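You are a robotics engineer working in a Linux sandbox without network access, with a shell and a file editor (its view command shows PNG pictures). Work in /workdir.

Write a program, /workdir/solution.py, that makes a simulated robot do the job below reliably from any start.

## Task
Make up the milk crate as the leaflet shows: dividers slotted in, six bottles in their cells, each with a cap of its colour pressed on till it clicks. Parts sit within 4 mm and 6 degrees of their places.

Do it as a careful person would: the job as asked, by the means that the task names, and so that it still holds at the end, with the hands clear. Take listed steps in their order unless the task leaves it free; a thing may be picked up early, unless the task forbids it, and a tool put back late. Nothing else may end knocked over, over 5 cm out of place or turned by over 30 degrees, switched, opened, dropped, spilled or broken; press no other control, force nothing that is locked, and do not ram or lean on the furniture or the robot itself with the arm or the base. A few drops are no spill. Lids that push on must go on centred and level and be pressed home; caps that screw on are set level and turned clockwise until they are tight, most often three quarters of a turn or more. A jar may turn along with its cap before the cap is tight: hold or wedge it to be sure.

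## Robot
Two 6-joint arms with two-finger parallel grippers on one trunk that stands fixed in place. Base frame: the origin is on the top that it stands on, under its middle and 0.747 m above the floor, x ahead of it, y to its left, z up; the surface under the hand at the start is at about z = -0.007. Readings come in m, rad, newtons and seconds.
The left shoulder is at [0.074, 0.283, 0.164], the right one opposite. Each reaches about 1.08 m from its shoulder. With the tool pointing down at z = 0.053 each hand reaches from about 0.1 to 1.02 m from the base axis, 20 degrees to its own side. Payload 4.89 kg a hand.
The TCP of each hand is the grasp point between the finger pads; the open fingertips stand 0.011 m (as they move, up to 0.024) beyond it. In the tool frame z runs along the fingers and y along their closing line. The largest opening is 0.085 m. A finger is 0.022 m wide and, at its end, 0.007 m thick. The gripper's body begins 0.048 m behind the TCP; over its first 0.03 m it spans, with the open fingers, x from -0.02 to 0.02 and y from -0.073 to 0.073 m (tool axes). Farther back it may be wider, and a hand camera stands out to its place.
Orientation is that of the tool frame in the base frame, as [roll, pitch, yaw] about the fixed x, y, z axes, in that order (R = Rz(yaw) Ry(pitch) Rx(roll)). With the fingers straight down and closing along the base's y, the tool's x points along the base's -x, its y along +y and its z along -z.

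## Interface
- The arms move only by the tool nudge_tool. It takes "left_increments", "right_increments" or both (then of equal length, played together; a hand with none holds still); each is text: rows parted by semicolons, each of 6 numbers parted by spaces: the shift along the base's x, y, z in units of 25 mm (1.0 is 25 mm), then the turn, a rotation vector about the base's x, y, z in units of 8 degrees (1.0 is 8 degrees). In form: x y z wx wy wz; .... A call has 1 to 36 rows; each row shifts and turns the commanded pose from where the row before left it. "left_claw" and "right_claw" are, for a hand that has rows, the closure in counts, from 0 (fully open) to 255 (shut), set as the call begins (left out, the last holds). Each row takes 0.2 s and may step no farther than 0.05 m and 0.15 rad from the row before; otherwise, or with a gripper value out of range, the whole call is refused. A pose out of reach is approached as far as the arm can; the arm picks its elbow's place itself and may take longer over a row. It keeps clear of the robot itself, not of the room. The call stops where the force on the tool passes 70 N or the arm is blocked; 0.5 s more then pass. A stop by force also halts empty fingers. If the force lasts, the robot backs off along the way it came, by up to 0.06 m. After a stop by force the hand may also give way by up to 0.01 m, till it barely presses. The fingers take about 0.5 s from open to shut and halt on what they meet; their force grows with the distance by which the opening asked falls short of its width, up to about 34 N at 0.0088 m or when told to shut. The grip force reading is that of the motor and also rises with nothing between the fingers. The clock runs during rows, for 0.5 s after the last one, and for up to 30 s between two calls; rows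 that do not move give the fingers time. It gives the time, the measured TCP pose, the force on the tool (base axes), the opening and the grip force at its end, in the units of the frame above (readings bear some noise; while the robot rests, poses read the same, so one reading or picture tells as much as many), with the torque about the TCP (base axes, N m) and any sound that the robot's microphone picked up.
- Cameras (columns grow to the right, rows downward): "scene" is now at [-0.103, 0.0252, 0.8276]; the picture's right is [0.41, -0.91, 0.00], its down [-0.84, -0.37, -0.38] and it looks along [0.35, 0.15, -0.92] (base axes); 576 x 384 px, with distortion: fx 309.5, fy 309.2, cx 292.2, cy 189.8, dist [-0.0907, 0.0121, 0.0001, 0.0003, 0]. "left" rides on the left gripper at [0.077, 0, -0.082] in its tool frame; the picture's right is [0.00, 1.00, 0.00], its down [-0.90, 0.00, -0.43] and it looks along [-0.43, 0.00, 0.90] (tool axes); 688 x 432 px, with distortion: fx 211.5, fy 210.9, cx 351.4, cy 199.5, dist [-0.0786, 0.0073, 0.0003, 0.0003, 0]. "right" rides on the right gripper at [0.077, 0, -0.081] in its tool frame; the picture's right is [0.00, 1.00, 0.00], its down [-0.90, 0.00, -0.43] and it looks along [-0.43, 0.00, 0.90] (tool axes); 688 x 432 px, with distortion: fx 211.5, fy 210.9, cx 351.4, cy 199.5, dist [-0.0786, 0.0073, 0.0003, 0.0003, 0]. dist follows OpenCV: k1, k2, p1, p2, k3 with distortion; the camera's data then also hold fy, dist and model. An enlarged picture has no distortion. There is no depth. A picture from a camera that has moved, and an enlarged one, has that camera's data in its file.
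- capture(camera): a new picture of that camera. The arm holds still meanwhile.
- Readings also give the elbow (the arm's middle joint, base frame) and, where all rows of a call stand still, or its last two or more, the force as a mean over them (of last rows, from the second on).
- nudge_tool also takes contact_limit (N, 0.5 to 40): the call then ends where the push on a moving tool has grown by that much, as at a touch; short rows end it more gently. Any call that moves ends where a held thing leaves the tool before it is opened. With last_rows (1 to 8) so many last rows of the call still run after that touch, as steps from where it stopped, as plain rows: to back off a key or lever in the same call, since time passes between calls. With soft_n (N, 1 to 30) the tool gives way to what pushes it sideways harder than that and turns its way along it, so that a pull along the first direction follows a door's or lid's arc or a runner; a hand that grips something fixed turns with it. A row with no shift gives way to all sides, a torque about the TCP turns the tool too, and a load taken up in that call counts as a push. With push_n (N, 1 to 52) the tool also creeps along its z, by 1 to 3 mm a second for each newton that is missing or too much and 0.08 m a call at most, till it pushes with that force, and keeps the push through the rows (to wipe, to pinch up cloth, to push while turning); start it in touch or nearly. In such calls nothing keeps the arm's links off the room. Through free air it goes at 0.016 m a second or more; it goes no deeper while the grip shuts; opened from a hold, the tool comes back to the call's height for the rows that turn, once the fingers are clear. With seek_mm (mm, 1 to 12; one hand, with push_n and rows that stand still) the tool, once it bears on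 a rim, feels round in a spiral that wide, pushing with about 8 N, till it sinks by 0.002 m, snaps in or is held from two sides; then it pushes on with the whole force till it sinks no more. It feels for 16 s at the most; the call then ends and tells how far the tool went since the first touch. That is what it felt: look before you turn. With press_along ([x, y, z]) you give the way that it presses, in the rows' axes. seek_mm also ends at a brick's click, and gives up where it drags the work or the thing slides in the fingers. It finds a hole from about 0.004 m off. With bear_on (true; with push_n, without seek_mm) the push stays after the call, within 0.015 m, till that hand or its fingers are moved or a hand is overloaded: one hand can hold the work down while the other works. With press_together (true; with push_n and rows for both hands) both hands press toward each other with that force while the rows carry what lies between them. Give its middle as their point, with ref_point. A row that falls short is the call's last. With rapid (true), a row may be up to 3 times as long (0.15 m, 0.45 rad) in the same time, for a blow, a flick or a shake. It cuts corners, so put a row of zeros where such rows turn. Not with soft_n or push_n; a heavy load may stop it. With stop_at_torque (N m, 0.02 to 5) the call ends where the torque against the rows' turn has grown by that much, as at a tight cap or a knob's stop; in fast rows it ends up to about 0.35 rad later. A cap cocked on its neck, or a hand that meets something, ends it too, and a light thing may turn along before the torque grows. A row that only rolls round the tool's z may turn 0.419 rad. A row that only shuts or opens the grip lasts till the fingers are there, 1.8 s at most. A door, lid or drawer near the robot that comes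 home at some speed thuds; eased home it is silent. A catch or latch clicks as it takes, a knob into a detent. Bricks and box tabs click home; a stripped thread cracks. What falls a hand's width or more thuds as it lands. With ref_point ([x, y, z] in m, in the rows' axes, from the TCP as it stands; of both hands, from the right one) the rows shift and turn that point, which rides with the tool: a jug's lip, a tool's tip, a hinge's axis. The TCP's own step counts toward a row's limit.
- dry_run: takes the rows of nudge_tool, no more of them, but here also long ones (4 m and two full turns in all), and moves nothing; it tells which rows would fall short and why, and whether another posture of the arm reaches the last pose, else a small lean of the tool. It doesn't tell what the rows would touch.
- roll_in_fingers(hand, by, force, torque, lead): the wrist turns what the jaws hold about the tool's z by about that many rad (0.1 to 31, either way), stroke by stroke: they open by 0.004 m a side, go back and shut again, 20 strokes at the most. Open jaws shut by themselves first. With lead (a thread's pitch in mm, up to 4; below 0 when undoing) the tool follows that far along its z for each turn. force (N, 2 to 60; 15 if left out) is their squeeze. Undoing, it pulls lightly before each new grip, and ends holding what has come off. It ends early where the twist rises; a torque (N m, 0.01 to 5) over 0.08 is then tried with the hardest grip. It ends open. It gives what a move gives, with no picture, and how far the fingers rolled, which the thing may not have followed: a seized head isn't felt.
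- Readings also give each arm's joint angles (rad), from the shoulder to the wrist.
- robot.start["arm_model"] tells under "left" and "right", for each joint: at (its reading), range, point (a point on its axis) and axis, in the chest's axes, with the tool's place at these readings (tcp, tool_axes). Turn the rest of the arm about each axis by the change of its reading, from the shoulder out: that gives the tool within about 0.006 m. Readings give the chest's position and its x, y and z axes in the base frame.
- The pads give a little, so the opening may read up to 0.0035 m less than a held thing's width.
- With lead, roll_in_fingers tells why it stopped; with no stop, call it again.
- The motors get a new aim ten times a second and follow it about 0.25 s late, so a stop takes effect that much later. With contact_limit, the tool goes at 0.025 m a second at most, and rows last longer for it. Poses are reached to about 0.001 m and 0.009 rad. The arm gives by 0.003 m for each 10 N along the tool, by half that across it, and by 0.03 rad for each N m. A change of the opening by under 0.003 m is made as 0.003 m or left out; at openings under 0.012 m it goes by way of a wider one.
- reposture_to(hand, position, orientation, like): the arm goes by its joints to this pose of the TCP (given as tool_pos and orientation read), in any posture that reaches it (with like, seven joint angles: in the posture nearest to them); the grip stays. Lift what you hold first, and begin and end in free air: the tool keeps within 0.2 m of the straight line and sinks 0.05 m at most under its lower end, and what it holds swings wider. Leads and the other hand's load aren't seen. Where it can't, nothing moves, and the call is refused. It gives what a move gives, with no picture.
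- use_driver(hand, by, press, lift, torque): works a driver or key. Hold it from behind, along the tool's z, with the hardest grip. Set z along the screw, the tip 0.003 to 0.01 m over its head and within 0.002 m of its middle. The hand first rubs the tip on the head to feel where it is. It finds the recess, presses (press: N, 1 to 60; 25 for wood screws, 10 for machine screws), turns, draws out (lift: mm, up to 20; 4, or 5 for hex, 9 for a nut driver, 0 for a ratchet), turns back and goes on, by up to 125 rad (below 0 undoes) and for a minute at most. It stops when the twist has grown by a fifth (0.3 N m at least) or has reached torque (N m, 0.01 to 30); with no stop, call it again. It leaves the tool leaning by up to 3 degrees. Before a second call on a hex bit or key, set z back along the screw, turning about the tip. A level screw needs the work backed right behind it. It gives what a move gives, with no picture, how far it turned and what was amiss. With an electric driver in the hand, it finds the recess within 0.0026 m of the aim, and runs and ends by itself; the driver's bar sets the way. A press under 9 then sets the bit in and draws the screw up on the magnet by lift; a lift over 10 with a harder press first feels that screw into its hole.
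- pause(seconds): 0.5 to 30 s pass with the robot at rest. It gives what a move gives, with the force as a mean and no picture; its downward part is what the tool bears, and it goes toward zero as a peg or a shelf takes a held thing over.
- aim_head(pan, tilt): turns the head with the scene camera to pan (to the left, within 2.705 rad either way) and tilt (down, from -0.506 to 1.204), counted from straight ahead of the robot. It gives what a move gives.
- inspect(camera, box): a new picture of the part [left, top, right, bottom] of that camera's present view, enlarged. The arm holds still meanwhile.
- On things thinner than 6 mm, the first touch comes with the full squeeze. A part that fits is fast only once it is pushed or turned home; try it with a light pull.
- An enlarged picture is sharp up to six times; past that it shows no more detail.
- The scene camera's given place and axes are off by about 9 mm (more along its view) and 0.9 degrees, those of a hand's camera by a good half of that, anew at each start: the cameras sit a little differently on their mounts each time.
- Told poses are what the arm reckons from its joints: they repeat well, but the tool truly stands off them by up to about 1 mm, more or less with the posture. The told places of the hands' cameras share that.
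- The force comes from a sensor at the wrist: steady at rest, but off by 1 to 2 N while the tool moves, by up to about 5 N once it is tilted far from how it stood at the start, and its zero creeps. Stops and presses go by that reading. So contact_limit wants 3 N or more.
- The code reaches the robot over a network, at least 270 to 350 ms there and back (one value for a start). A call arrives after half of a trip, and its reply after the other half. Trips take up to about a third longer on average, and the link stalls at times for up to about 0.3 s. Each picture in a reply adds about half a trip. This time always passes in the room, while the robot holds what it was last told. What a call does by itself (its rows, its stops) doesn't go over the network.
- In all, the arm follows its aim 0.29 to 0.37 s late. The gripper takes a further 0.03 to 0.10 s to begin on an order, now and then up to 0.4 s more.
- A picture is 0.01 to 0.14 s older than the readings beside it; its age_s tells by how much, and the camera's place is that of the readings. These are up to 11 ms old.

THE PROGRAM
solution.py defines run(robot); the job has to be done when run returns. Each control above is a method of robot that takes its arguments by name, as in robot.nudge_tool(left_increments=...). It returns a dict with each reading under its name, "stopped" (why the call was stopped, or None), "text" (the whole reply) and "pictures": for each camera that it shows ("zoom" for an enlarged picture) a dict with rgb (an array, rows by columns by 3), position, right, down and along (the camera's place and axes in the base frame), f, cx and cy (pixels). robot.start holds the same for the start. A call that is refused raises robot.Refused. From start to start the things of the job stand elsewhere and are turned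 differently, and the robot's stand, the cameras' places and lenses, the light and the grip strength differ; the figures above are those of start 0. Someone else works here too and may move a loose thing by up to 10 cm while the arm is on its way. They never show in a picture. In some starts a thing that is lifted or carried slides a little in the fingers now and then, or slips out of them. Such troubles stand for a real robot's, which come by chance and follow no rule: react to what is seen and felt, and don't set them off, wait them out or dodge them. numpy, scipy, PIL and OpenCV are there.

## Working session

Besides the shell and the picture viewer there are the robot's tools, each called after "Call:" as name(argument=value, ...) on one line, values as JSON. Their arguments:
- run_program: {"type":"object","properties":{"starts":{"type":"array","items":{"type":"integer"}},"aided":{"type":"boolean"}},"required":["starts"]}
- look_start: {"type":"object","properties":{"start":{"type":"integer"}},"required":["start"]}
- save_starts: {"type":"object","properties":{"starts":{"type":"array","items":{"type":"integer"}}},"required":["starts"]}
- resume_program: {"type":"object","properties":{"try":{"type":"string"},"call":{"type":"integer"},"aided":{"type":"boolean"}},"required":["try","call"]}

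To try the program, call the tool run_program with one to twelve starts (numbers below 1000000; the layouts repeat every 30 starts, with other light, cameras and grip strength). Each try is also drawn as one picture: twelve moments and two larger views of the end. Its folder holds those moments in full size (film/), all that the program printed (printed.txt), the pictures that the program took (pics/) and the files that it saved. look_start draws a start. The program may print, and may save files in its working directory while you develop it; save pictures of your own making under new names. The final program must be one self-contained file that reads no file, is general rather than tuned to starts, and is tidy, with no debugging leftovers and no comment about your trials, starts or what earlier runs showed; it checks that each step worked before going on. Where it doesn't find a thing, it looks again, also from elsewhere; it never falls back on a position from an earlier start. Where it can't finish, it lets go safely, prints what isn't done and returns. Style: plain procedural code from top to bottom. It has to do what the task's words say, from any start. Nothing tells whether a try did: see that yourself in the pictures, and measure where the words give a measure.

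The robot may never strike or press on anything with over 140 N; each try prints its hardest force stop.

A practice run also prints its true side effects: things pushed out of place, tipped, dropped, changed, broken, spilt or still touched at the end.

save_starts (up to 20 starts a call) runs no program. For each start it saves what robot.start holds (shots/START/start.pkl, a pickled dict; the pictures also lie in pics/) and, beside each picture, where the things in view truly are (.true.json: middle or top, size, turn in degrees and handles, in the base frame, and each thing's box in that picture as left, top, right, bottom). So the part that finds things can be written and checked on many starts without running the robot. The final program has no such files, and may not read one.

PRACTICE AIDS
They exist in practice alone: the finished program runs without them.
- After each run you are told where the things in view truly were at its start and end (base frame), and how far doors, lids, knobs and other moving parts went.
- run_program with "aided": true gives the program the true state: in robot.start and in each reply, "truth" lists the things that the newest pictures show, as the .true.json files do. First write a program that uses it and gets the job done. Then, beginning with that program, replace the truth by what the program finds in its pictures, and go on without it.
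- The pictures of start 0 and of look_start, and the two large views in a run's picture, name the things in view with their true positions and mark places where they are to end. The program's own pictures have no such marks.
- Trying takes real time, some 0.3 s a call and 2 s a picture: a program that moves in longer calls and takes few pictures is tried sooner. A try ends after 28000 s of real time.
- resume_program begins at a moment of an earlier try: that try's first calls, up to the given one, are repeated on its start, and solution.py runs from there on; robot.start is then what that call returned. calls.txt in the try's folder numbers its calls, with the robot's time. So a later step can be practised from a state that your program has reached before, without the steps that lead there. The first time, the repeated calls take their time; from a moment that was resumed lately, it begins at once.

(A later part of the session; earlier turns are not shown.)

```bash
cd /workdir && cat mk.sh && wc -l dev/p*.py && cat dev/p0_head.py dev/p1_arm.py
```

```text
cd /workdir; cat dev/p?_*.py "$@" > solution.py; python -c "exec(open('solution.py').read())"
   12 dev/p0_head.py
  110 dev/p1_arm.py
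  104 dev/p2_things.py
  156 dev/p3_plan.py
   99 dev/p4_move.py
  171 dev/p5_see.py
  252 dev/p6_find.py
  191 dev/p7_grip.py
  130 dev/p8_survey.py
  298 dev/p9_handle.py
   76 dev/pa_main.py
 1599 total
"""Makes up the milk crate: slots the dividers in, stands the bottles in their cells and presses the caps on."""
import itertools
from collections import Counter
from types import SimpleNamespace

import cv2
import numpy as np
from scipy import ndimage
from scipy.optimize import least_squares
from scipy.sparse.csgraph import dijkstra
from scipy.spatial.transform import Rotation

# ---------------------------------------------------------------- the arms' geometry

HANDS = ("left", "right")
OTHER = {"left": "right", "right": "left"}
MIRROR = {"left": np.array([1.0, -1.0, 1.0]), "right": np.ones(3)}  # the left arm mirrors the right one
UP = np.array([0.0, 0.0, 1.0])
SHOULDER = np.array([0.06, -0.42, 0.164])  # where the right arm's first two axes cross
UPPER_ARM, FOREARM, SIDESTEP, WRIST, HAND = 0.425, 0.392, 0.134, 0.1, 0.242
JOINT_LOW = np.array([-2.9, -1.6, 0.25, -1.1, 0.35, -3.0])
JOINT_HIGH = np.array([2.9, 1.9, 2.8, 4.7, 2.8, 3.0])
FULL_GAP = 0.085


def unit(v):
    return v / np.maximum(np.linalg.norm(v, axis=-1, keepdims=True), 1e-12)


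def turn(rotation_vector):
    return Rotation.from_rotvec(rotation_vector).as_matrix()


def turn_between(start, end):
    return Rotation.from_matrix(end @ np.swapaxes(start, -1, -2)).as_rotvec()


def heading(angle):
    return np.array([np.cos(angle), np.sin(angle), 0.0])


def tool_axes(yaw, tilt=0.0):
    """Fingers down with the camera on the side `yaw`; `tilt` swings the fingertips toward that side."""
    x = heading(yaw)
    return np.stack([x, np.cross(-UP, x), -UP], 1) @ turn([0.0, tilt, 0.0])


def forward(hand, joints):
    """TCP, tool axes and the links as capsules (start, end, radius) for one or many sets of joint angles."""
    q1, q2, q3, q4, q5, q6 = np.moveaxis(np.asarray(joints, float), -1, 0)[..., None]
    out = np.concatenate([np.cos(q1), np.sin(q1), 0 * q1], -1)
    side = np.concatenate([-np.sin(q1), np.cos(q1), 0 * q1], -1)
    pitch = q2 + q3 - q4 + np.pi / 2
    upper, fore, wrist, hang = (np.sin(a) * out + np.cos(a) * UP for a in (q2, q2 + q3, pitch, pitch + np.pi / 2))
    z = hang * np.sin(q5) + side * np.cos(q5)
    x = -wrist * np.cos(q6) - np.cross(z, wrist) * np.sin(q6)
    shoulder = SHOULDER + 0 * out
    elbow = shoulder + UPPER_ARM * upper
    cuff = elbow + FOREARM * fore
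    knuckle = cuff + SIDESTEP * side + WRIST * wrist
    links = [(shoulder - 0.15 * UP, shoulder + 0.01 * side, 0.076),
             (shoulder + 0.138 * side - 0.004 * upper, elbow + 0.138 * side, 0.081),
             (elbow + 0.007 * side, cuff + 0.007 * side, 0.06),
             (cuff, cuff + 0.127 * side, 0.05),
             (knuckle - 0.1 * wrist, knuckle, 0.05),
             (knuckle, knuckle + 0.14 * z, 0.046)]
    m = MIRROR[hand]
    x, z = x * m, z * m
    return knuckle * m + HAND * z, np.stack([x, np.cross(z, x), z], -1), [(a * m, b * m, r) for a, b, r in links]


def inverse(hand, position, axes):
    """Joint angles (elbow up, wrist outward) for one or many poses; NaN where the pose is out of reach."""
    m = MIRROR[hand]
    x, z = axes[..., 0] * m, axes[..., 2] * m
    knuckle = position * m - HAND * z - SHOULDER
    with np.errstate(invalid="ignore", divide="ignore"):
        q1 = np.arctan2(knuckle[..., 1], knuckle[..., 0])
        q1 = q1 - np.arcsin(SIDESTEP / np.hypot(knuckle[..., 0], knuckle[..., 1]))
        q1 = (q1 + np.pi) % (2 * np.pi) - np.pi
        out = np.stack([np.cos(q1), np.sin(q1), 0 * q1], -1)
        side = np.cross(UP, out)
        q5 = np.arccos(np.sum(z * side, -1))
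        wrist = unit(np.cross(z, side))
        cuff = knuckle - WRIST * wrist
        reach, rise = np.sum(cuff * out, -1), cuff[..., 2]
        q3 = np.arccos((reach ** 2 + rise ** 2 - UPPER_ARM ** 2 - FOREARM ** 2) / (2 * UPPER_ARM * FOREARM))
        q2 = np.arctan2(reach, rise) - np.arctan2(FOREARM * np.sin(q3), UPPER_ARM + FOREARM * np.cos(q3))
        q4 = q2 + q3 + np.arctan2(wrist[..., 2], np.sum(wrist * out, -1))
        q6 = np.arctan2(-np.sum(x * np.cross(z, wrist), -1), -np.sum(x * wrist, -1))
    return np.stack([q1, q2, q3, q4, q5, q6], -1)


def claw_count(gap):
    return int(round(255 * (1 - np.clip(gap / FULL_GAP, 0, 1))))


def tip_length(gap):
    """How far the fingertips stand beyond the TCP: the linkage pushes them out as it closes."""
    return float(np.sqrt(0.057 ** 2 - (gap / 2 - 0.005) ** 2) - 0.032)


def hand_balls(gap):
    """The fingers, their linkage and the camera as balls (x, y, z, radius) in the tool frame."""
    tip, y = tip_length(gap), gap / 2
    balls = [(0.08, 0, -0.092, 0.022), (0.05, 0, -0.1, 0.012)]
    for s in (-1, 1):
        for x in (-0.0075, 0.0, 0.0075):
            balls += [(x, s * (y + 0.004), tip - 0.004, 0.004), (x, s * (y + 0.005), tip - 0.014, 0.005),
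                      (x, s * (y + 0.007), tip - 0.026, 0.007)]
        for x in (-0.009, 0.009):
            balls += [(x, s * (y + 0.011), tip - 0.044, 0.01), (x, s * (y + 0.024), tip - 0.052, 0.01),
                      (x, s * (y / 2 + 0.038), tip / 2 - 0.068, 0.012), (x, s * (y / 3 + 0.043), -0.08, 0.014)]
    return np.array(balls)


def segment_distance(points, start, end):
    along, offset = end - start, points - start
    share = np.clip(np.sum(offset * along, -1) / np.maximum(np.sum(along * along, -1), 1e-12), 0, 1)
    return np.linalg.norm(offset - share[..., None] * along, axis=-1)
```

```bash
cd /workdir && cat dev/p2_things.py dev/p3_plan.py
```

```text
# ---------------------------------------------------------------- the things of the job
# A thing is a record with a kind, a colour and a pose. Its frame lies in the middle of its foot, z up, x along it.

CRATE = np.array([0.204, 0.14, 0.066])
WALL = 0.008  # the crate's walls and floor, and the rack's floor
CELL = 0.064
BOARDS = {"long divider": np.array([0.186, 0.004, 0.074]), "short divider": np.array([0.122, 0.004, 0.074])}
RACK_PITCH = 0.045
BOTTLE_RADIUS, BOTTLE_HEIGHT, NECK_RADIUS = 0.028, 0.146, 0.018
CAP_RADIUS, CAP_HEIGHT = 0.022, 0.014
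LEVEL, ON_ITS_SIDE, UPSIDE_DOWN = turn(np.outer([0, np.pi / 2, np.pi], [1, 0, 0]))
HALF_CIRCLE = turn(np.outer(np.arange(12) * np.pi / 12, UP))


def block(size, foot=0.0, ahead=0.0):
    return False, np.array([0.0, ahead, foot + size[2] / 2]), LEVEL, np.array(size) / 2


def drum(radius, foot, top):
    return True, np.array([0.0, 0.0, (foot + top) / 2]), LEVEL, np.array([radius, radius, (top - foot) / 2])


def sheet(width, length, across, up):
    """A patch of the leaflet, which leans back from its foot line."""
    axes = turn([np.pi / 3, 0.0, 0.0])
    return False, axes @ [across, up, 0.0], axes, np.array([width, length, 0.002]) / 2


# What each kind fills, as solids (is round, middle, axes, half sizes).
SOLIDS = {
    "crate": [block(CRATE)],
    "rack": [block([0.12, 0.12, 0.024])],
    "leaflet": [sheet(0.42, 0.305, 0.0, 0.152), block([0.42, 0.19, 0.02], ahead=0.11),
                block([1.6, 0.5, 0.28], ahead=0.53)],  # with its foot, and the laden counter behind it
    "long divider": [block(BOARDS["long divider"])],
    "short divider": [block(BOARDS["short divider"])],
    "bottle": [drum(BOTTLE_RADIUS, 0, 0.105), drum(0.023, 0.105, 0.12), drum(NECK_RADIUS, 0.12, BOTTLE_HEIGHT)],
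    "cap": [drum(CAP_RADIUS, 0, CAP_HEIGHT)],
}
MAST = [
    drum(0.046, 0.0, 0.075),
    block([0.18, 0.046, 0.025], 0.075),
    (True, np.array([-0.0875, 0.0, 0.45]), turn([0.0, -0.245, 0.0]), np.array([0.02, 0.02, 0.37])),
    (False, np.array([-0.13, 0.0, 0.84]), LEVEL, np.array([0.08, 0.1, 0.07])),
]
BASE_PLATES = [(False, np.array([0.06, y, 0.0]), LEVEL, np.array([0.09, 0.09, 0.004])) for y in (-0.42, 0.42)]


def new_thing(kind, position, axes=LEVEL, colour="wood", home=None):
    """`home` is the rack or the crate, where the thing stands in one. It is `done` once checked at its place."""
    return SimpleNamespace(kind=kind, colour=colour, position=np.array(position, float), axes=axes, home=home,
                           done=False)


def yaw_of(axes):
    return np.arctan2(axes[1, 0], axes[0, 0])


def is_upright(thing):
    return thing.axes[2, 2] > 0.9


def is_fallen_board(thing):
    return thing.kind in BOARDS and thing.home is None


def in_base(thing, points):
    return thing.position + np.asarray(points) @ thing.axes.T


def middle_of(thing):
    return in_base(thing, SOLIDS[thing.kind][0][1])


def solids_of(things):
    return [(is_round, in_base(thing, middle), thing.axes @ axes, half)
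            for thing in things for is_round, middle, axes, half in SOLIDS[thing.kind]]


def solid_distance(points, solids):
    """The distance from each point to the nearest of the solids (below zero inside)."""
    nearest = np.full(points.shape[:-1], 9.0)
    for is_round, middle, axes, half in solids:
        x, y, z = np.moveaxis(np.abs((points - middle) @ axes), -1, 0)
        beyond = [np.hypot(x, y) - half[0], z - half[2]] if is_round else [x - half[0], y - half[1], z - half[2]]
        outside = np.sqrt(sum(np.maximum(b, 0) ** 2 for b in beyond))
        nearest = np.minimum(nearest, outside + np.minimum(np.max(beyond, 0), 0))
    return nearest


def load_balls(kind, hold):
    """A thing that is held at this pose in the tool frame, as balls (x, y, z, radius)."""
    if kind in BOARDS:
        half = BOARDS[kind][0] / 2 - 0.003
        balls = [(x, 0, z, 0.003) for x in np.linspace(-half, half, 9) for z in (0.003, 0.037, 0.071)]
    elif kind == "bottle":
        balls = [(0, 0, z, BOTTLE_RADIUS) for z in (0.028, 0.05, 0.07, 0.09)] + [(0, 0, 0.13, 0.02)]
        balls += [(*(0.022 * heading(a) + 0.006 * UP), 0.006) for a in np.arange(8) * np.pi / 4]
    else:
        balls = [(*(0.015 * heading(a) + 0.007 * UP), 0.007) for a in np.arange(8) * np.pi / 4]
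    balls = np.array(balls)
    return np.c_[in_base(hold, balls[:, :3]), balls[:, 3]]


# ---------------------------------------------------------------- planning free ways

BALLS_PER_LINK = (0, 10, 9, 4, 3, 6)
LINK_OF_BALL = np.repeat(np.arange(6), BALLS_PER_LINK)
TRAVEL_MARGIN, SHOULDER_MARGIN, ROBOT_MARGIN = 0.025, 0.006, 0.011


def arm_balls(hand, joints, tool_balls):
    """Middles (poses, balls, 3) and radii of the balls that cover the arm and what rides on its tool."""
    position, axes, links = forward(hand, np.atleast_2d(joints))
    middles = [a + (b - a) * t for (a, b, _), n in zip(links, BALLS_PER_LINK) for t in np.linspace(0, 1, n)]
    riding = position[:, None] + tool_balls[:, :3] @ np.swapaxes(axes, 1, 2)
    radii = np.r_[np.repeat([r for _, _, r in links], BALLS_PER_LINK), tool_balls[:, 3]]
    return np.concatenate([np.stack(middles, 1), riding], 1), radii, links


def room_left(hand, joints, tool_balls, solids, floor):
    """For each pose and ball: the room to the solids and the floor, and the room to spare to the robot itself."""
    middles, radii, links = arm_balls(hand, joints, tool_balls)
    link = np.r_[LINK_OF_BALL, np.full(len(tool_balls), 6)]
    room = np.minimum(solid_distance(middles, solids + BASE_PLATES), middles[..., 2] - floor)
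    foot, top, radius = forward(OTHER[hand], np.zeros(6))[2][0]
    spare = np.minimum(segment_distance(middles, foot, top) - radius - ROBOT_MARGIN,
                       solid_distance(middles, MAST) - 0.02)
    for own, first in ((0, 3), (1, 4), (2, 6)):
        start, end, radius = links[own]
        distance = segment_distance(middles[:, link >= first], start[:, None], end[:, None]) - radius - ROBOT_MARGIN
        spare[:, link >= first] = np.minimum(spare[:, link >= first], distance)
    return room - radii, spare - radii


def within_limits(joints):
    """Whether the joints are inside their ranges, with the wrist well out from the shoulder's axis."""
    q2, q3, q4 = joints[..., 1], joints[..., 2], joints[..., 3]
    reach = UPPER_ARM * np.sin(q2) + FOREARM * np.sin(q2 + q3) + WRIST * np.cos(q2 + q3 - q4)
    return np.all((joints > JOINT_LOW) & (joints < JOINT_HIGH), -1) & (reach > 0.07)


def arms_apart(hand, middles, radii, other_joints):
    """The room to spare between the balls of one arm, in each of its poses, and the other arm."""
    position, axes, links = forward(OTHER[hand], other_joints)
    links = links[1:] + [(position + axes @ [0.02, 0, -0.08], position - 0.045 * axes[:, 2], 0.115)]
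    return np.min([(segment_distance(middles, a, b) - r - radii).min(-1) for a, b, r in links], 0) - ROBOT_MARGIN


def fill_in(corners, step):
    """Joint angles along straight legs between the corners, at most `step` apart."""
    legs = [np.linspace(a, b, int(np.abs(b - a).max() / step) + 2)[1:] for a, b in zip(corners, corners[1:])]
    return np.concatenate([[corners[0]]] + legs)


def swing_range(hand, swing, solids):
    """How far the first joint can turn either way from `swing`: the shoulder sweeps lower than a bottle's top."""
    swings = swing + np.outer([-1, 1], np.arange(0, 6, 0.02))
    shoulder, _, radius = forward(hand, swings[..., None] * np.eye(6)[0])[2][1]
    room = solid_distance(shoulder, solids) - radius
    steps = np.cumprod(room >= min(SHOULDER_MARGIN, room[0, 0] - 0.001), axis=1).sum(1) - 1
    return swings[0, steps[0]] - 0.01, swings[1, steps[1]] + 0.01


def find_route(job, hand, start, goal, tool_balls, solids, other_joints=None):
    """Corners of a free way in joint angles, or None. No ball needs more room than it has at the two ends."""
    def slack(joints):
        room, spare = room_left(hand, joints, tool_balls, solids, job.table)
        room[:, :2] += TRAVEL_MARGIN - SHOULDER_MARGIN + 0.003
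        columns = [room - TRAVEL_MARGIN, spare]
        if other_joints is not None:
            columns.append(arms_apart(hand, *arm_balls(hand, joints, tool_balls)[:2], other_joints)[:, None])
        return np.concatenate(columns, 1)

    def free(joints):
        level = forward(hand, joints)[1][:, 2] @ axes[0, 2] > least_level
        return level & np.all(slack(joints) >= allowed, 1)

    least, most = swing_range(hand, start[0], solids)
    if not least <= goal[0] <= most:
        return None
    ends = np.array([start, goal])
    positions, axes, _ = forward(hand, ends)
    allowed = np.minimum(slack(ends).min(0) - 0.002, 0)
    keeps_level = len(tool_balls) > len(hand_balls(0)) and axes[0, 2] @ axes[1, 2] > 0.98
    least_level = 0.95 if keeps_level else -1.0
    if free(fill_in(ends, 0.03)).all():
        return ends

    chance = np.random.default_rng(0)
    stops = [(p + rise * UP, a) for p, a in zip(positions, axes) for rise in (0.03, 0.07, 0.12, 0.2)]
    stops += [(p - back * a[:, 2], a) for p, a in zip(positions, axes) for back in (0.05, 0.1)]
    for share in chance.uniform(-0.1, 1.1, 150):
        position, between, _ = forward(hand, start + np.clip(share, 0, 1) * (goal - start))
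        spin = yaw_of(between) - yaw_of(axes[0]) + chance.normal(0, 0.4)
        stops.append((position + chance.normal([0, 0, 0.1], [0.09, 0.09, 0.07]),
                      turn(spin * UP) @ axes[0] if keeps_level else between))
    stops = inverse(hand, *map(np.array, zip(*stops)))
    stops = stops[within_limits(stops)]
    corners = np.concatenate([ends, stops[free(stops)][:40] if len(stops) else stops])
    cost = effort(corners[:, None], corners) + 0.15
    checked = set()
    for _ in range(150):
        before = dijkstra(cost, indices=1, return_predecessors=True)[1]
        if before[0] < 0:
            return None
        way = [0]
        while way[-1] != 1:
            way.append(before[way[-1]])
        for leg in zip(way, way[1:]):
            if leg not in checked and not free(fill_in(corners[list(leg)], 0.03)).all():
                cost[leg] = cost[leg[::-1]] = np.inf
                break
            checked.add(leg)
        else:
            return corners[way]
    return None


def effort(start, goal):
    return np.linalg.norm((goal - start) * [1, 1, 1, 0.5, 0.5, 0.35], axis=-1)


def way_aside(job, hand, swept, tool_balls):
    """A route that takes the other arm clear of these poses of `hand`, or as nearly clear as it can get."""
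    other, solids = OTHER[hand], solids_of(job.things)
    now = joints_of(job, other)
    middles, radii, _ = arm_balls(hand, swept, tool_balls[::3])
    apart_now = arms_apart(hand, middles, radii, now).min()
    if apart_now > 0.02:
        return now[None]
    least, most = np.clip(swing_range(other, now[0], solids), -2.0, 1.6)
    rests = [np.array([swing, lean, bend, lean + bend, np.pi / 2, np.clip(now[5], -1.5, 1.5)])
             for swing in np.linspace(least, most, 12)
             for lean, bend in ((-0.45, 1.75), (-0.8, 1.5), (-0.45, 0.9), (0.2, 1.2))]
    apart = np.array([arms_apart(hand, middles, radii, rest).min() for rest in rests])
    merit = np.minimum(apart, 0.05) - 0.005 * effort(np.array(rests), [-0.3, -0.45, 1.75, 1.3, np.pi / 2, 0])
    for index in np.argsort(-merit)[:12]:
        if apart[index] > apart_now + 0.002:
            route = find_route(job, other, now, rests[index], riding_balls(job, other), solids, joints_of(job, hand))
            if route is not None:
                return route
    return now[None]


def plan_way(job, hand, start, poses, tool_balls, solids):
    """Routes for the other arm, out of the way, and for this one, to the first of the poses; or None."""
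    route = find_route(job, hand, start, poses[0], tool_balls, solids)
    if route is None:
        return None
    swept = np.concatenate([fill_in(route, 0.1), poses])
    aside = way_aside(job, hand, swept, tool_balls)
    apart = arms_apart(hand, *arm_balls(hand, swept, tool_balls)[:2], aside[-1])
    if apart[-len(poses):].min() < 0:
        return None
    if apart.min() < 0.005:
        route = find_route(job, hand, start, poses[0], tool_balls, solids, aside[-1])
    return None if route is None else (aside, route)
```

```bash
cd /workdir && cat dev/p4_move.py dev/p5_see.py
```

```text
# ---------------------------------------------------------------- moving


def tool_pose(job, hand):
    angles = job.reading[hand + "_orientation"]
    return np.array(job.reading[hand + "_tool_pos"]), Rotation.from_euler("xyz", angles).as_matrix()


def joints_of(job, hand):
    return inverse(hand, *job.aim[hand])


def finger_gap(job, hand):
    return job.reading[hand + "_finger_gap"]


def held_thing(job, hand):
    """The thing in the hand, with its pose brought up to date."""
    grip, (position, axes) = job.held[hand], tool_pose(job, hand)
    grip.thing.position, grip.thing.axes = position + axes @ grip.hold.position, axes @ grip.hold.axes
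    return grip.thing


def riding_balls(job, hand, gap=0.0):
    grip, balls = job.held[hand], hand_balls(max(gap, finger_gap(job, hand)))
    return np.r_[balls, load_balls(grip.thing.kind, grip.hold)] if grip else balls


def play(job, hand, positions, axes, gap=None, **options):
    """Send the tool through the poses, one a row. Tells whether it got to the last one."""
    if gap is not None:
        options[hand + "_claw"] = claw_count(gap)
    positions = np.concatenate([[job.aim[hand][0]], positions])
    axes = np.concatenate([[job.aim[hand][1]], axes])
    rows = np.c_[np.diff(positions, axis=0) / 0.025, turn_between(axes[:-1], axes[1:]) / np.radians(8)]
    for first in range(0, len(rows), 36):
        text = "; ".join(" ".join(f"{value:.4f}" for value in row) for row in rows[first:first + 36])
        job.reading = job.robot.nudge_tool(**{hand + "_increments": text}, **options)
        job.heard += str(job.reading.get("heard", ""))
        position, now = tool_pose(job, hand)
        if job.reading["stopped"] or "out of reach" in job.reading["text"]:
            job.aim[hand] = position, now
            if "as much as was asked" in job.reading["text"]:
                line = unit(positions[-1] - positions[0])
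                job.aim[hand] = positions[0] + line * (line @ (position - positions[0])), axes[-1]
            return False
    job.aim[hand] = positions[-1], axes[-1]
    return True


def glide(job, hand, position, axes=None, step=0.035, **options):
    """Move the tool in a straight line."""
    start, start_axes = job.aim[hand]
    spin = np.zeros(3) if axes is None else turn_between(start_axes, axes)
    rows = int(max(np.linalg.norm(position - start) / step, np.linalg.norm(spin) / 0.12)) + 1
    shares = np.arange(1, rows + 1)[:, None] / rows
    return play(job, hand, start + shares * (position - start), turn(shares * spin) @ start_axes, **options)


def set_fingers(job, hand, gap, rows=2):
    position, axes = job.aim[hand]
    play(job, hand, [position] * rows, [axes] * rows, gap)


def follow(job, hand, route, gap=None):
    """Drive along a planned route, easing in and out of each leg."""
    if len(route) < 2:
        return True
    joints = []
    for start, end in zip(route, route[1:]):
        fine = np.linspace(start, end, 41)
        positions, axes, _ = forward(hand, fine)
        rows = np.max([np.linalg.norm(np.diff(positions, axis=0), axis=1) / 0.046,
                       np.linalg.norm(turn_between(axes[:-1], axes[1:]), axis=1) / 0.14,
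                       np.abs(np.diff(fine, axis=0)).max(1) / 0.2 + 1e-6], 0)
        rows = np.r_[0, np.cumsum(rows)]
        marks = np.cumsum(np.r_[0.5, np.ones(int(rows[-1])), 0.5])
        joints += [start + share * (end - start)
                   for share in np.interp(marks / marks[-1] * rows[-1], rows, np.linspace(0, 1, 41))]
    arrived = play(job, hand, *forward(hand, np.array(joints))[:2], gap)
    # The commanded pose is never told, so the reckoning of it is drawn toward the readings in free air.
    (aim, aim_axes), (position, axes) = job.aim[hand], tool_pose(job, hand)
    job.aim[hand] = aim + 0.3 * (position - aim), turn(0.3 * turn_between(aim_axes, axes)) @ aim_axes
    return arrived


def travel(job, hand, position, axes, gap=None, then=()):
    """Go by a free way to the pose, with room made for going on to the positions `then`. Tells whether it got there."""
    now, solids, balls = joints_of(job, hand), solids_of(job.things), riding_balls(job, hand, gap or 0)
    poses = inverse(hand, np.array([position, *then]), axes)
    if not within_limits(poses).all():
        return False
    room, spare = room_left(hand, [now, poses[0]], balls, solids, job.table)
    if spare[1].min() < -0.003 or np.any(room[1] < np.minimum(room[0] - 0.002, 0.002)):
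        return False
    plan = plan_way(job, hand, now, poses, balls, solids)
    return plan is not None and follow(job, OTHER[hand], plan[0]) and follow(job, hand, plan[1], gap)


# ---------------------------------------------------------------- pictures
# A view is a picture with its camera's pose. A field tells how well each of its pixels suits a colour.
# A pose is judged by how sharply that field falls off across the outline that the thing would have there.

HUES = {"wood": (33, 17), "red": (0, 13), "green": (130, 45), "blue": (221, 17)}  # middle and half width, degrees
ACROSS = np.linspace(-1, 1, 6)  # where the field is read, from inside the outline to outside it
STEP = np.array([1, 1, 1, -1, -1, -1]) / 3
LINE = np.array([-1, 1, 3, 3, 1, -1]) / 6


def new_view(job, camera, picture):
    view = SimpleNamespace(
        camera=camera, rgb=picture["rgb"], fields={}, position=np.array(picture["position"]),
        axes=np.stack([picture["right"], picture["down"], picture["along"]], 1),
        focal=np.array([picture["f"], picture.get("fy", picture["f"])]),
        middle=np.array([picture["cx"], picture["cy"]]), bulge=picture.get("dist", (0.0, 0.0))[:2])
    view.hidden = robot_shadow(job, view)
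    if camera not in job.gains:
        # Most of the table is bare and grey, which tells the camera's colour cast.
        grey = table_pixels(job, view, view.rgb + 1.0)
        job.gains[camera] = np.nanmedian(grey.mean(1, keepdims=True) / grey, 0)
    return view


def robot_shadow(job, view):
    """A picture that is NaN where the robot and what it holds stand in the view and zero elsewhere."""
    image = np.zeros(view.rgb.shape[:2], np.float32)
    balls = [(middle + share * half.max() * axes[:, np.argmax(half)], np.median(half))
             for _, middle, axes, half in MAST[1:3] for share in np.linspace(-0.9, 0.9, 30)] + [(0.04 * UP, 0.05)]
    for hand in HANDS:
        middles, radii, links = arm_balls(hand, joints_of(job, hand), hand_balls(finger_gap(job, hand)))
        balls += [*zip(middles[0], 0.9 * radii), *((np.r_[links[0][0][0, :2], z], 0.07) for z in (0.02, 0.1, 0.18))]
    position, axes = camera_pose(job, view)
    circle = np.array([heading(angle) for angle in np.arange(10) * np.pi / 5])
    for middle, radius in balls:
        ahead = (middle - position) @ axes
        if ahead[2] > radius:
            blot_out(image, pixels(view, ahead + radius * unit(np.cross(ahead, circle))))
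    for hand in HANDS:
        if job.held[hand]:
            blot_out(image, project(job, view, hull_points(job, held_thing(job, hand))))
    return image


def blot_out(image, corners):
    cv2.fillConvexPoly(image, cv2.convexHull(corners.round().astype(np.int32)), np.nan)


def table_grid(job, middle, reach, step):
    x, y = (np.arange(m - r, m + r + step / 2, step) for m, r in zip(middle, reach))
    return np.stack(np.meshgrid(x, y, [job.table]), -1).reshape(-1, 3)


def table_pixels(job, view, image):
    return sample(image.astype(np.float32), project(job, view, table_grid(job, (0.3, 0.0), (0.25, 0.5), 0.01)))


def camera_pose(job, view):
    mount = job.mounts[view.camera]
    return view.position + view.axes @ mount[:3], view.axes @ turn(mount[3:])


def pixels(view, points):
    """Where points that are given in the camera's axes show in the picture."""
    flat = points[..., :2] / np.maximum(points[..., 2:], 0.002)
    square = np.minimum(flat[..., :1] ** 2 + flat[..., 1:] ** 2, 9)
    return np.clip(view.middle + view.focal * flat * (1 + square * (view.bulge[0] + view.bulge[1] * square)), -9e3, 9e3)


def project(job, view, points):
    position, axes = camera_pose(job, view)
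    return pixels(view, (points - position) @ axes)


def sample(image, places):
    """The picture's values at these pixels; NaN outside it."""
    rows = np.resize(places, (len(places) // 1024 + 1, 1024, 2)).astype(np.float32)
    values = cv2.remap(image, rows, None, cv2.INTER_LINEAR, borderValue=(np.nan,) * 3)
    return values.reshape(-1, *image.shape[2:])[:len(places)]


def field(job, view, name):
    if name not in view.fields:
        rgb = cv2.GaussianBlur(view.rgb.astype(np.float32), (0, 0), 0.7) * job.gains[view.camera]
        hue, saturation, value = cv2.split(cv2.cvtColor(rgb, cv2.COLOR_RGB2HSV))
        strength = saturation * value / (value + 20)
        if name == "paper":
            white = np.log(rgb.min(2) + 10)
            result = np.clip((white - np.nanmedian(table_pixels(job, view, white))) / 0.4, 0, 1)
        elif name == "glass":
            result = np.minimum(cv2.morphologyEx(np.log(rgb + 10), cv2.MORPH_GRADIENT, np.ones((3, 3))).max(2) / 0.25, 1)
        elif name == "dark line":
            width = int(np.clip(view.focal[0] / 60, 2, 15)) * 2 + 1
            result = np.minimum(cv2.morphologyEx(np.log(value + 15), cv2.MORPH_BLACKHAT, np.ones((width, width))), 1)
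        elif name == "plywood":  # the dividers are lighter and yellower than the rack
            result = np.clip(rgb @ [-0.02, 0.05, -0.03], 0, 1) * field(job, view, "wood")
        elif name == "light wood":
            light = cv2.morphologyEx(np.log(value + 10), cv2.MORPH_TOPHAT, np.ones((19, 19)))
            result = np.minimum(light / 0.6, 1) * field(job, view, "wood")
        else:
            middle, half = HUES[name]
            off = np.abs((hue - middle + 180) % 360 - 180)
            result = np.clip((half - off) / 5 + 0.5, 0, 1) * np.clip((strength - 0.08) / 0.28, 0, 1)
        view.fields[name] = result.astype(np.float32)
    return view.fields[name]


def edges_of(solid, profile=STEP):
    """A solid's edges in short pieces: middle, extent, the normals of the two faces that meet there, profile."""
    is_round, middle, axes, half = solid
    if is_round:
        corners = np.array([half[0] * 1.006 * heading(angle) for angle in np.arange(24) * np.pi / 12])
    else:
        corners = np.array([(1, 1, 0), (-1, 1, 0), (-1, -1, 0), (1, -1, 0)]) * half
    following = np.roll(corners, -1, 0)
    sides, rise = unit(np.cross(following - corners, UP)), half[2] * UP
    pieces = []
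    for a, b, side, last_side in zip(corners, following, sides, np.roll(sides, 1, 0)):
        for start, end, face in ((a + rise, b + rise, UP), (a - rise, b - rise, -UP), (a - rise, a + rise, last_side)):
            count = int(6 * np.linalg.norm(end - start) / max(*half, 0.06)) + 1
            extent = (end - start) / count
            pieces += [np.r_[middle + axes @ (start + (i + 0.5) * extent), axes @ extent, axes @ side, axes @ face,
                             profile] for i in range(count)]
    return np.array(pieces)


def contrast(view, image, edges, positions, axes, margin):
    """For each pose, in the camera's axes: how well the field suits the outline, and what share of that is seen."""
    points, extents, first, second = (edges[:, i:i + 3] for i in (0, 3, 6, 9))
    eyes = -np.einsum("ni,nij->nj", positions, axes)
    a, b = (eyes @ normals.T - np.sum(points * normals, 1) for normals in (first, second))
    pose, piece = np.nonzero(a * b < 0)
    rays = points[piece] - eyes[pose]
    outward = unit(first[piece] * np.abs(b[pose, piece, None]) + second[piece] * np.abs(a[pose, piece, None]))
    lengths = np.linalg.norm(np.cross(extents[piece], unit(rays)), axis=1)
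    on, beside = (pixels(view, np.einsum("nij,nj->ni", axes[pose], r)) for r in (rays, rays + margin * outward))
    values = sample(image, (on[:, None] + ACROSS[:, None] * (beside - on)[:, None]).reshape(-1, 2))
    drops = np.sum(values.reshape(-1, len(ACROSS)) * edges[piece, 12:], 1)
    shares = lengths / np.bincount(pose, lengths, len(eyes))[pose]
    return [np.bincount(pose, shares * part, len(eyes)) for part in (np.nan_to_num(drops), np.isfinite(drops))]


def scores(job, views, images, edges, positions, axes, margin):
    """For each pose in the base frame: the contrast along all that the views see of its outline."""
    axes = np.broadcast_to(axes, (len(positions), 3, 3))
    poses = [camera_pose(job, view) for view in views]
    total, seen = np.sum([contrast(view, image, edges, (positions - place) @ frame, frame.T @ axes, margin)
                          for view, image, (place, frame) in zip(views, images, poses)], 0)
    return pooled(total, seen, len(views))


def pooled(total, seen, count):
    """A mean over what was seen in so many views, drawn toward zero where that is little."""
    return total / (0.75 * seen + 0.25 * np.sqrt(count))


def best_fit(merit, spread, margins):
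    """The offsets, of about this spread, at which merit(offsets, margin) peaks; found by narrowing random draws."""
    chance, spread = np.random.default_rng(0), np.array(spread, float)
    free = np.count_nonzero(spread)
    best, steps = 0 * spread, np.diag(spread)
    for margin in np.r_[np.geomspace(*margins, 4 + 2 * free), [margins[1]] * free]:
        draws = chance.normal(size=(15 * free, len(steps) + len(spread)))
        draws = draws @ np.r_[steps, np.diag(spread) * 0.1 * margin / margins[0]]
        trials = best + np.r_[draws, -draws]
        far = np.sum((trials / np.maximum(spread, 1e-9)) ** 2, 1)
        leaders = trials[np.argsort(0.001 * far - merit(trials, margin))[:6 * free]]
        best, steps = leaders.mean(0), (leaders - best) / np.sqrt(len(leaders))
    return best, merit(best[None], margins[1])[0]
```

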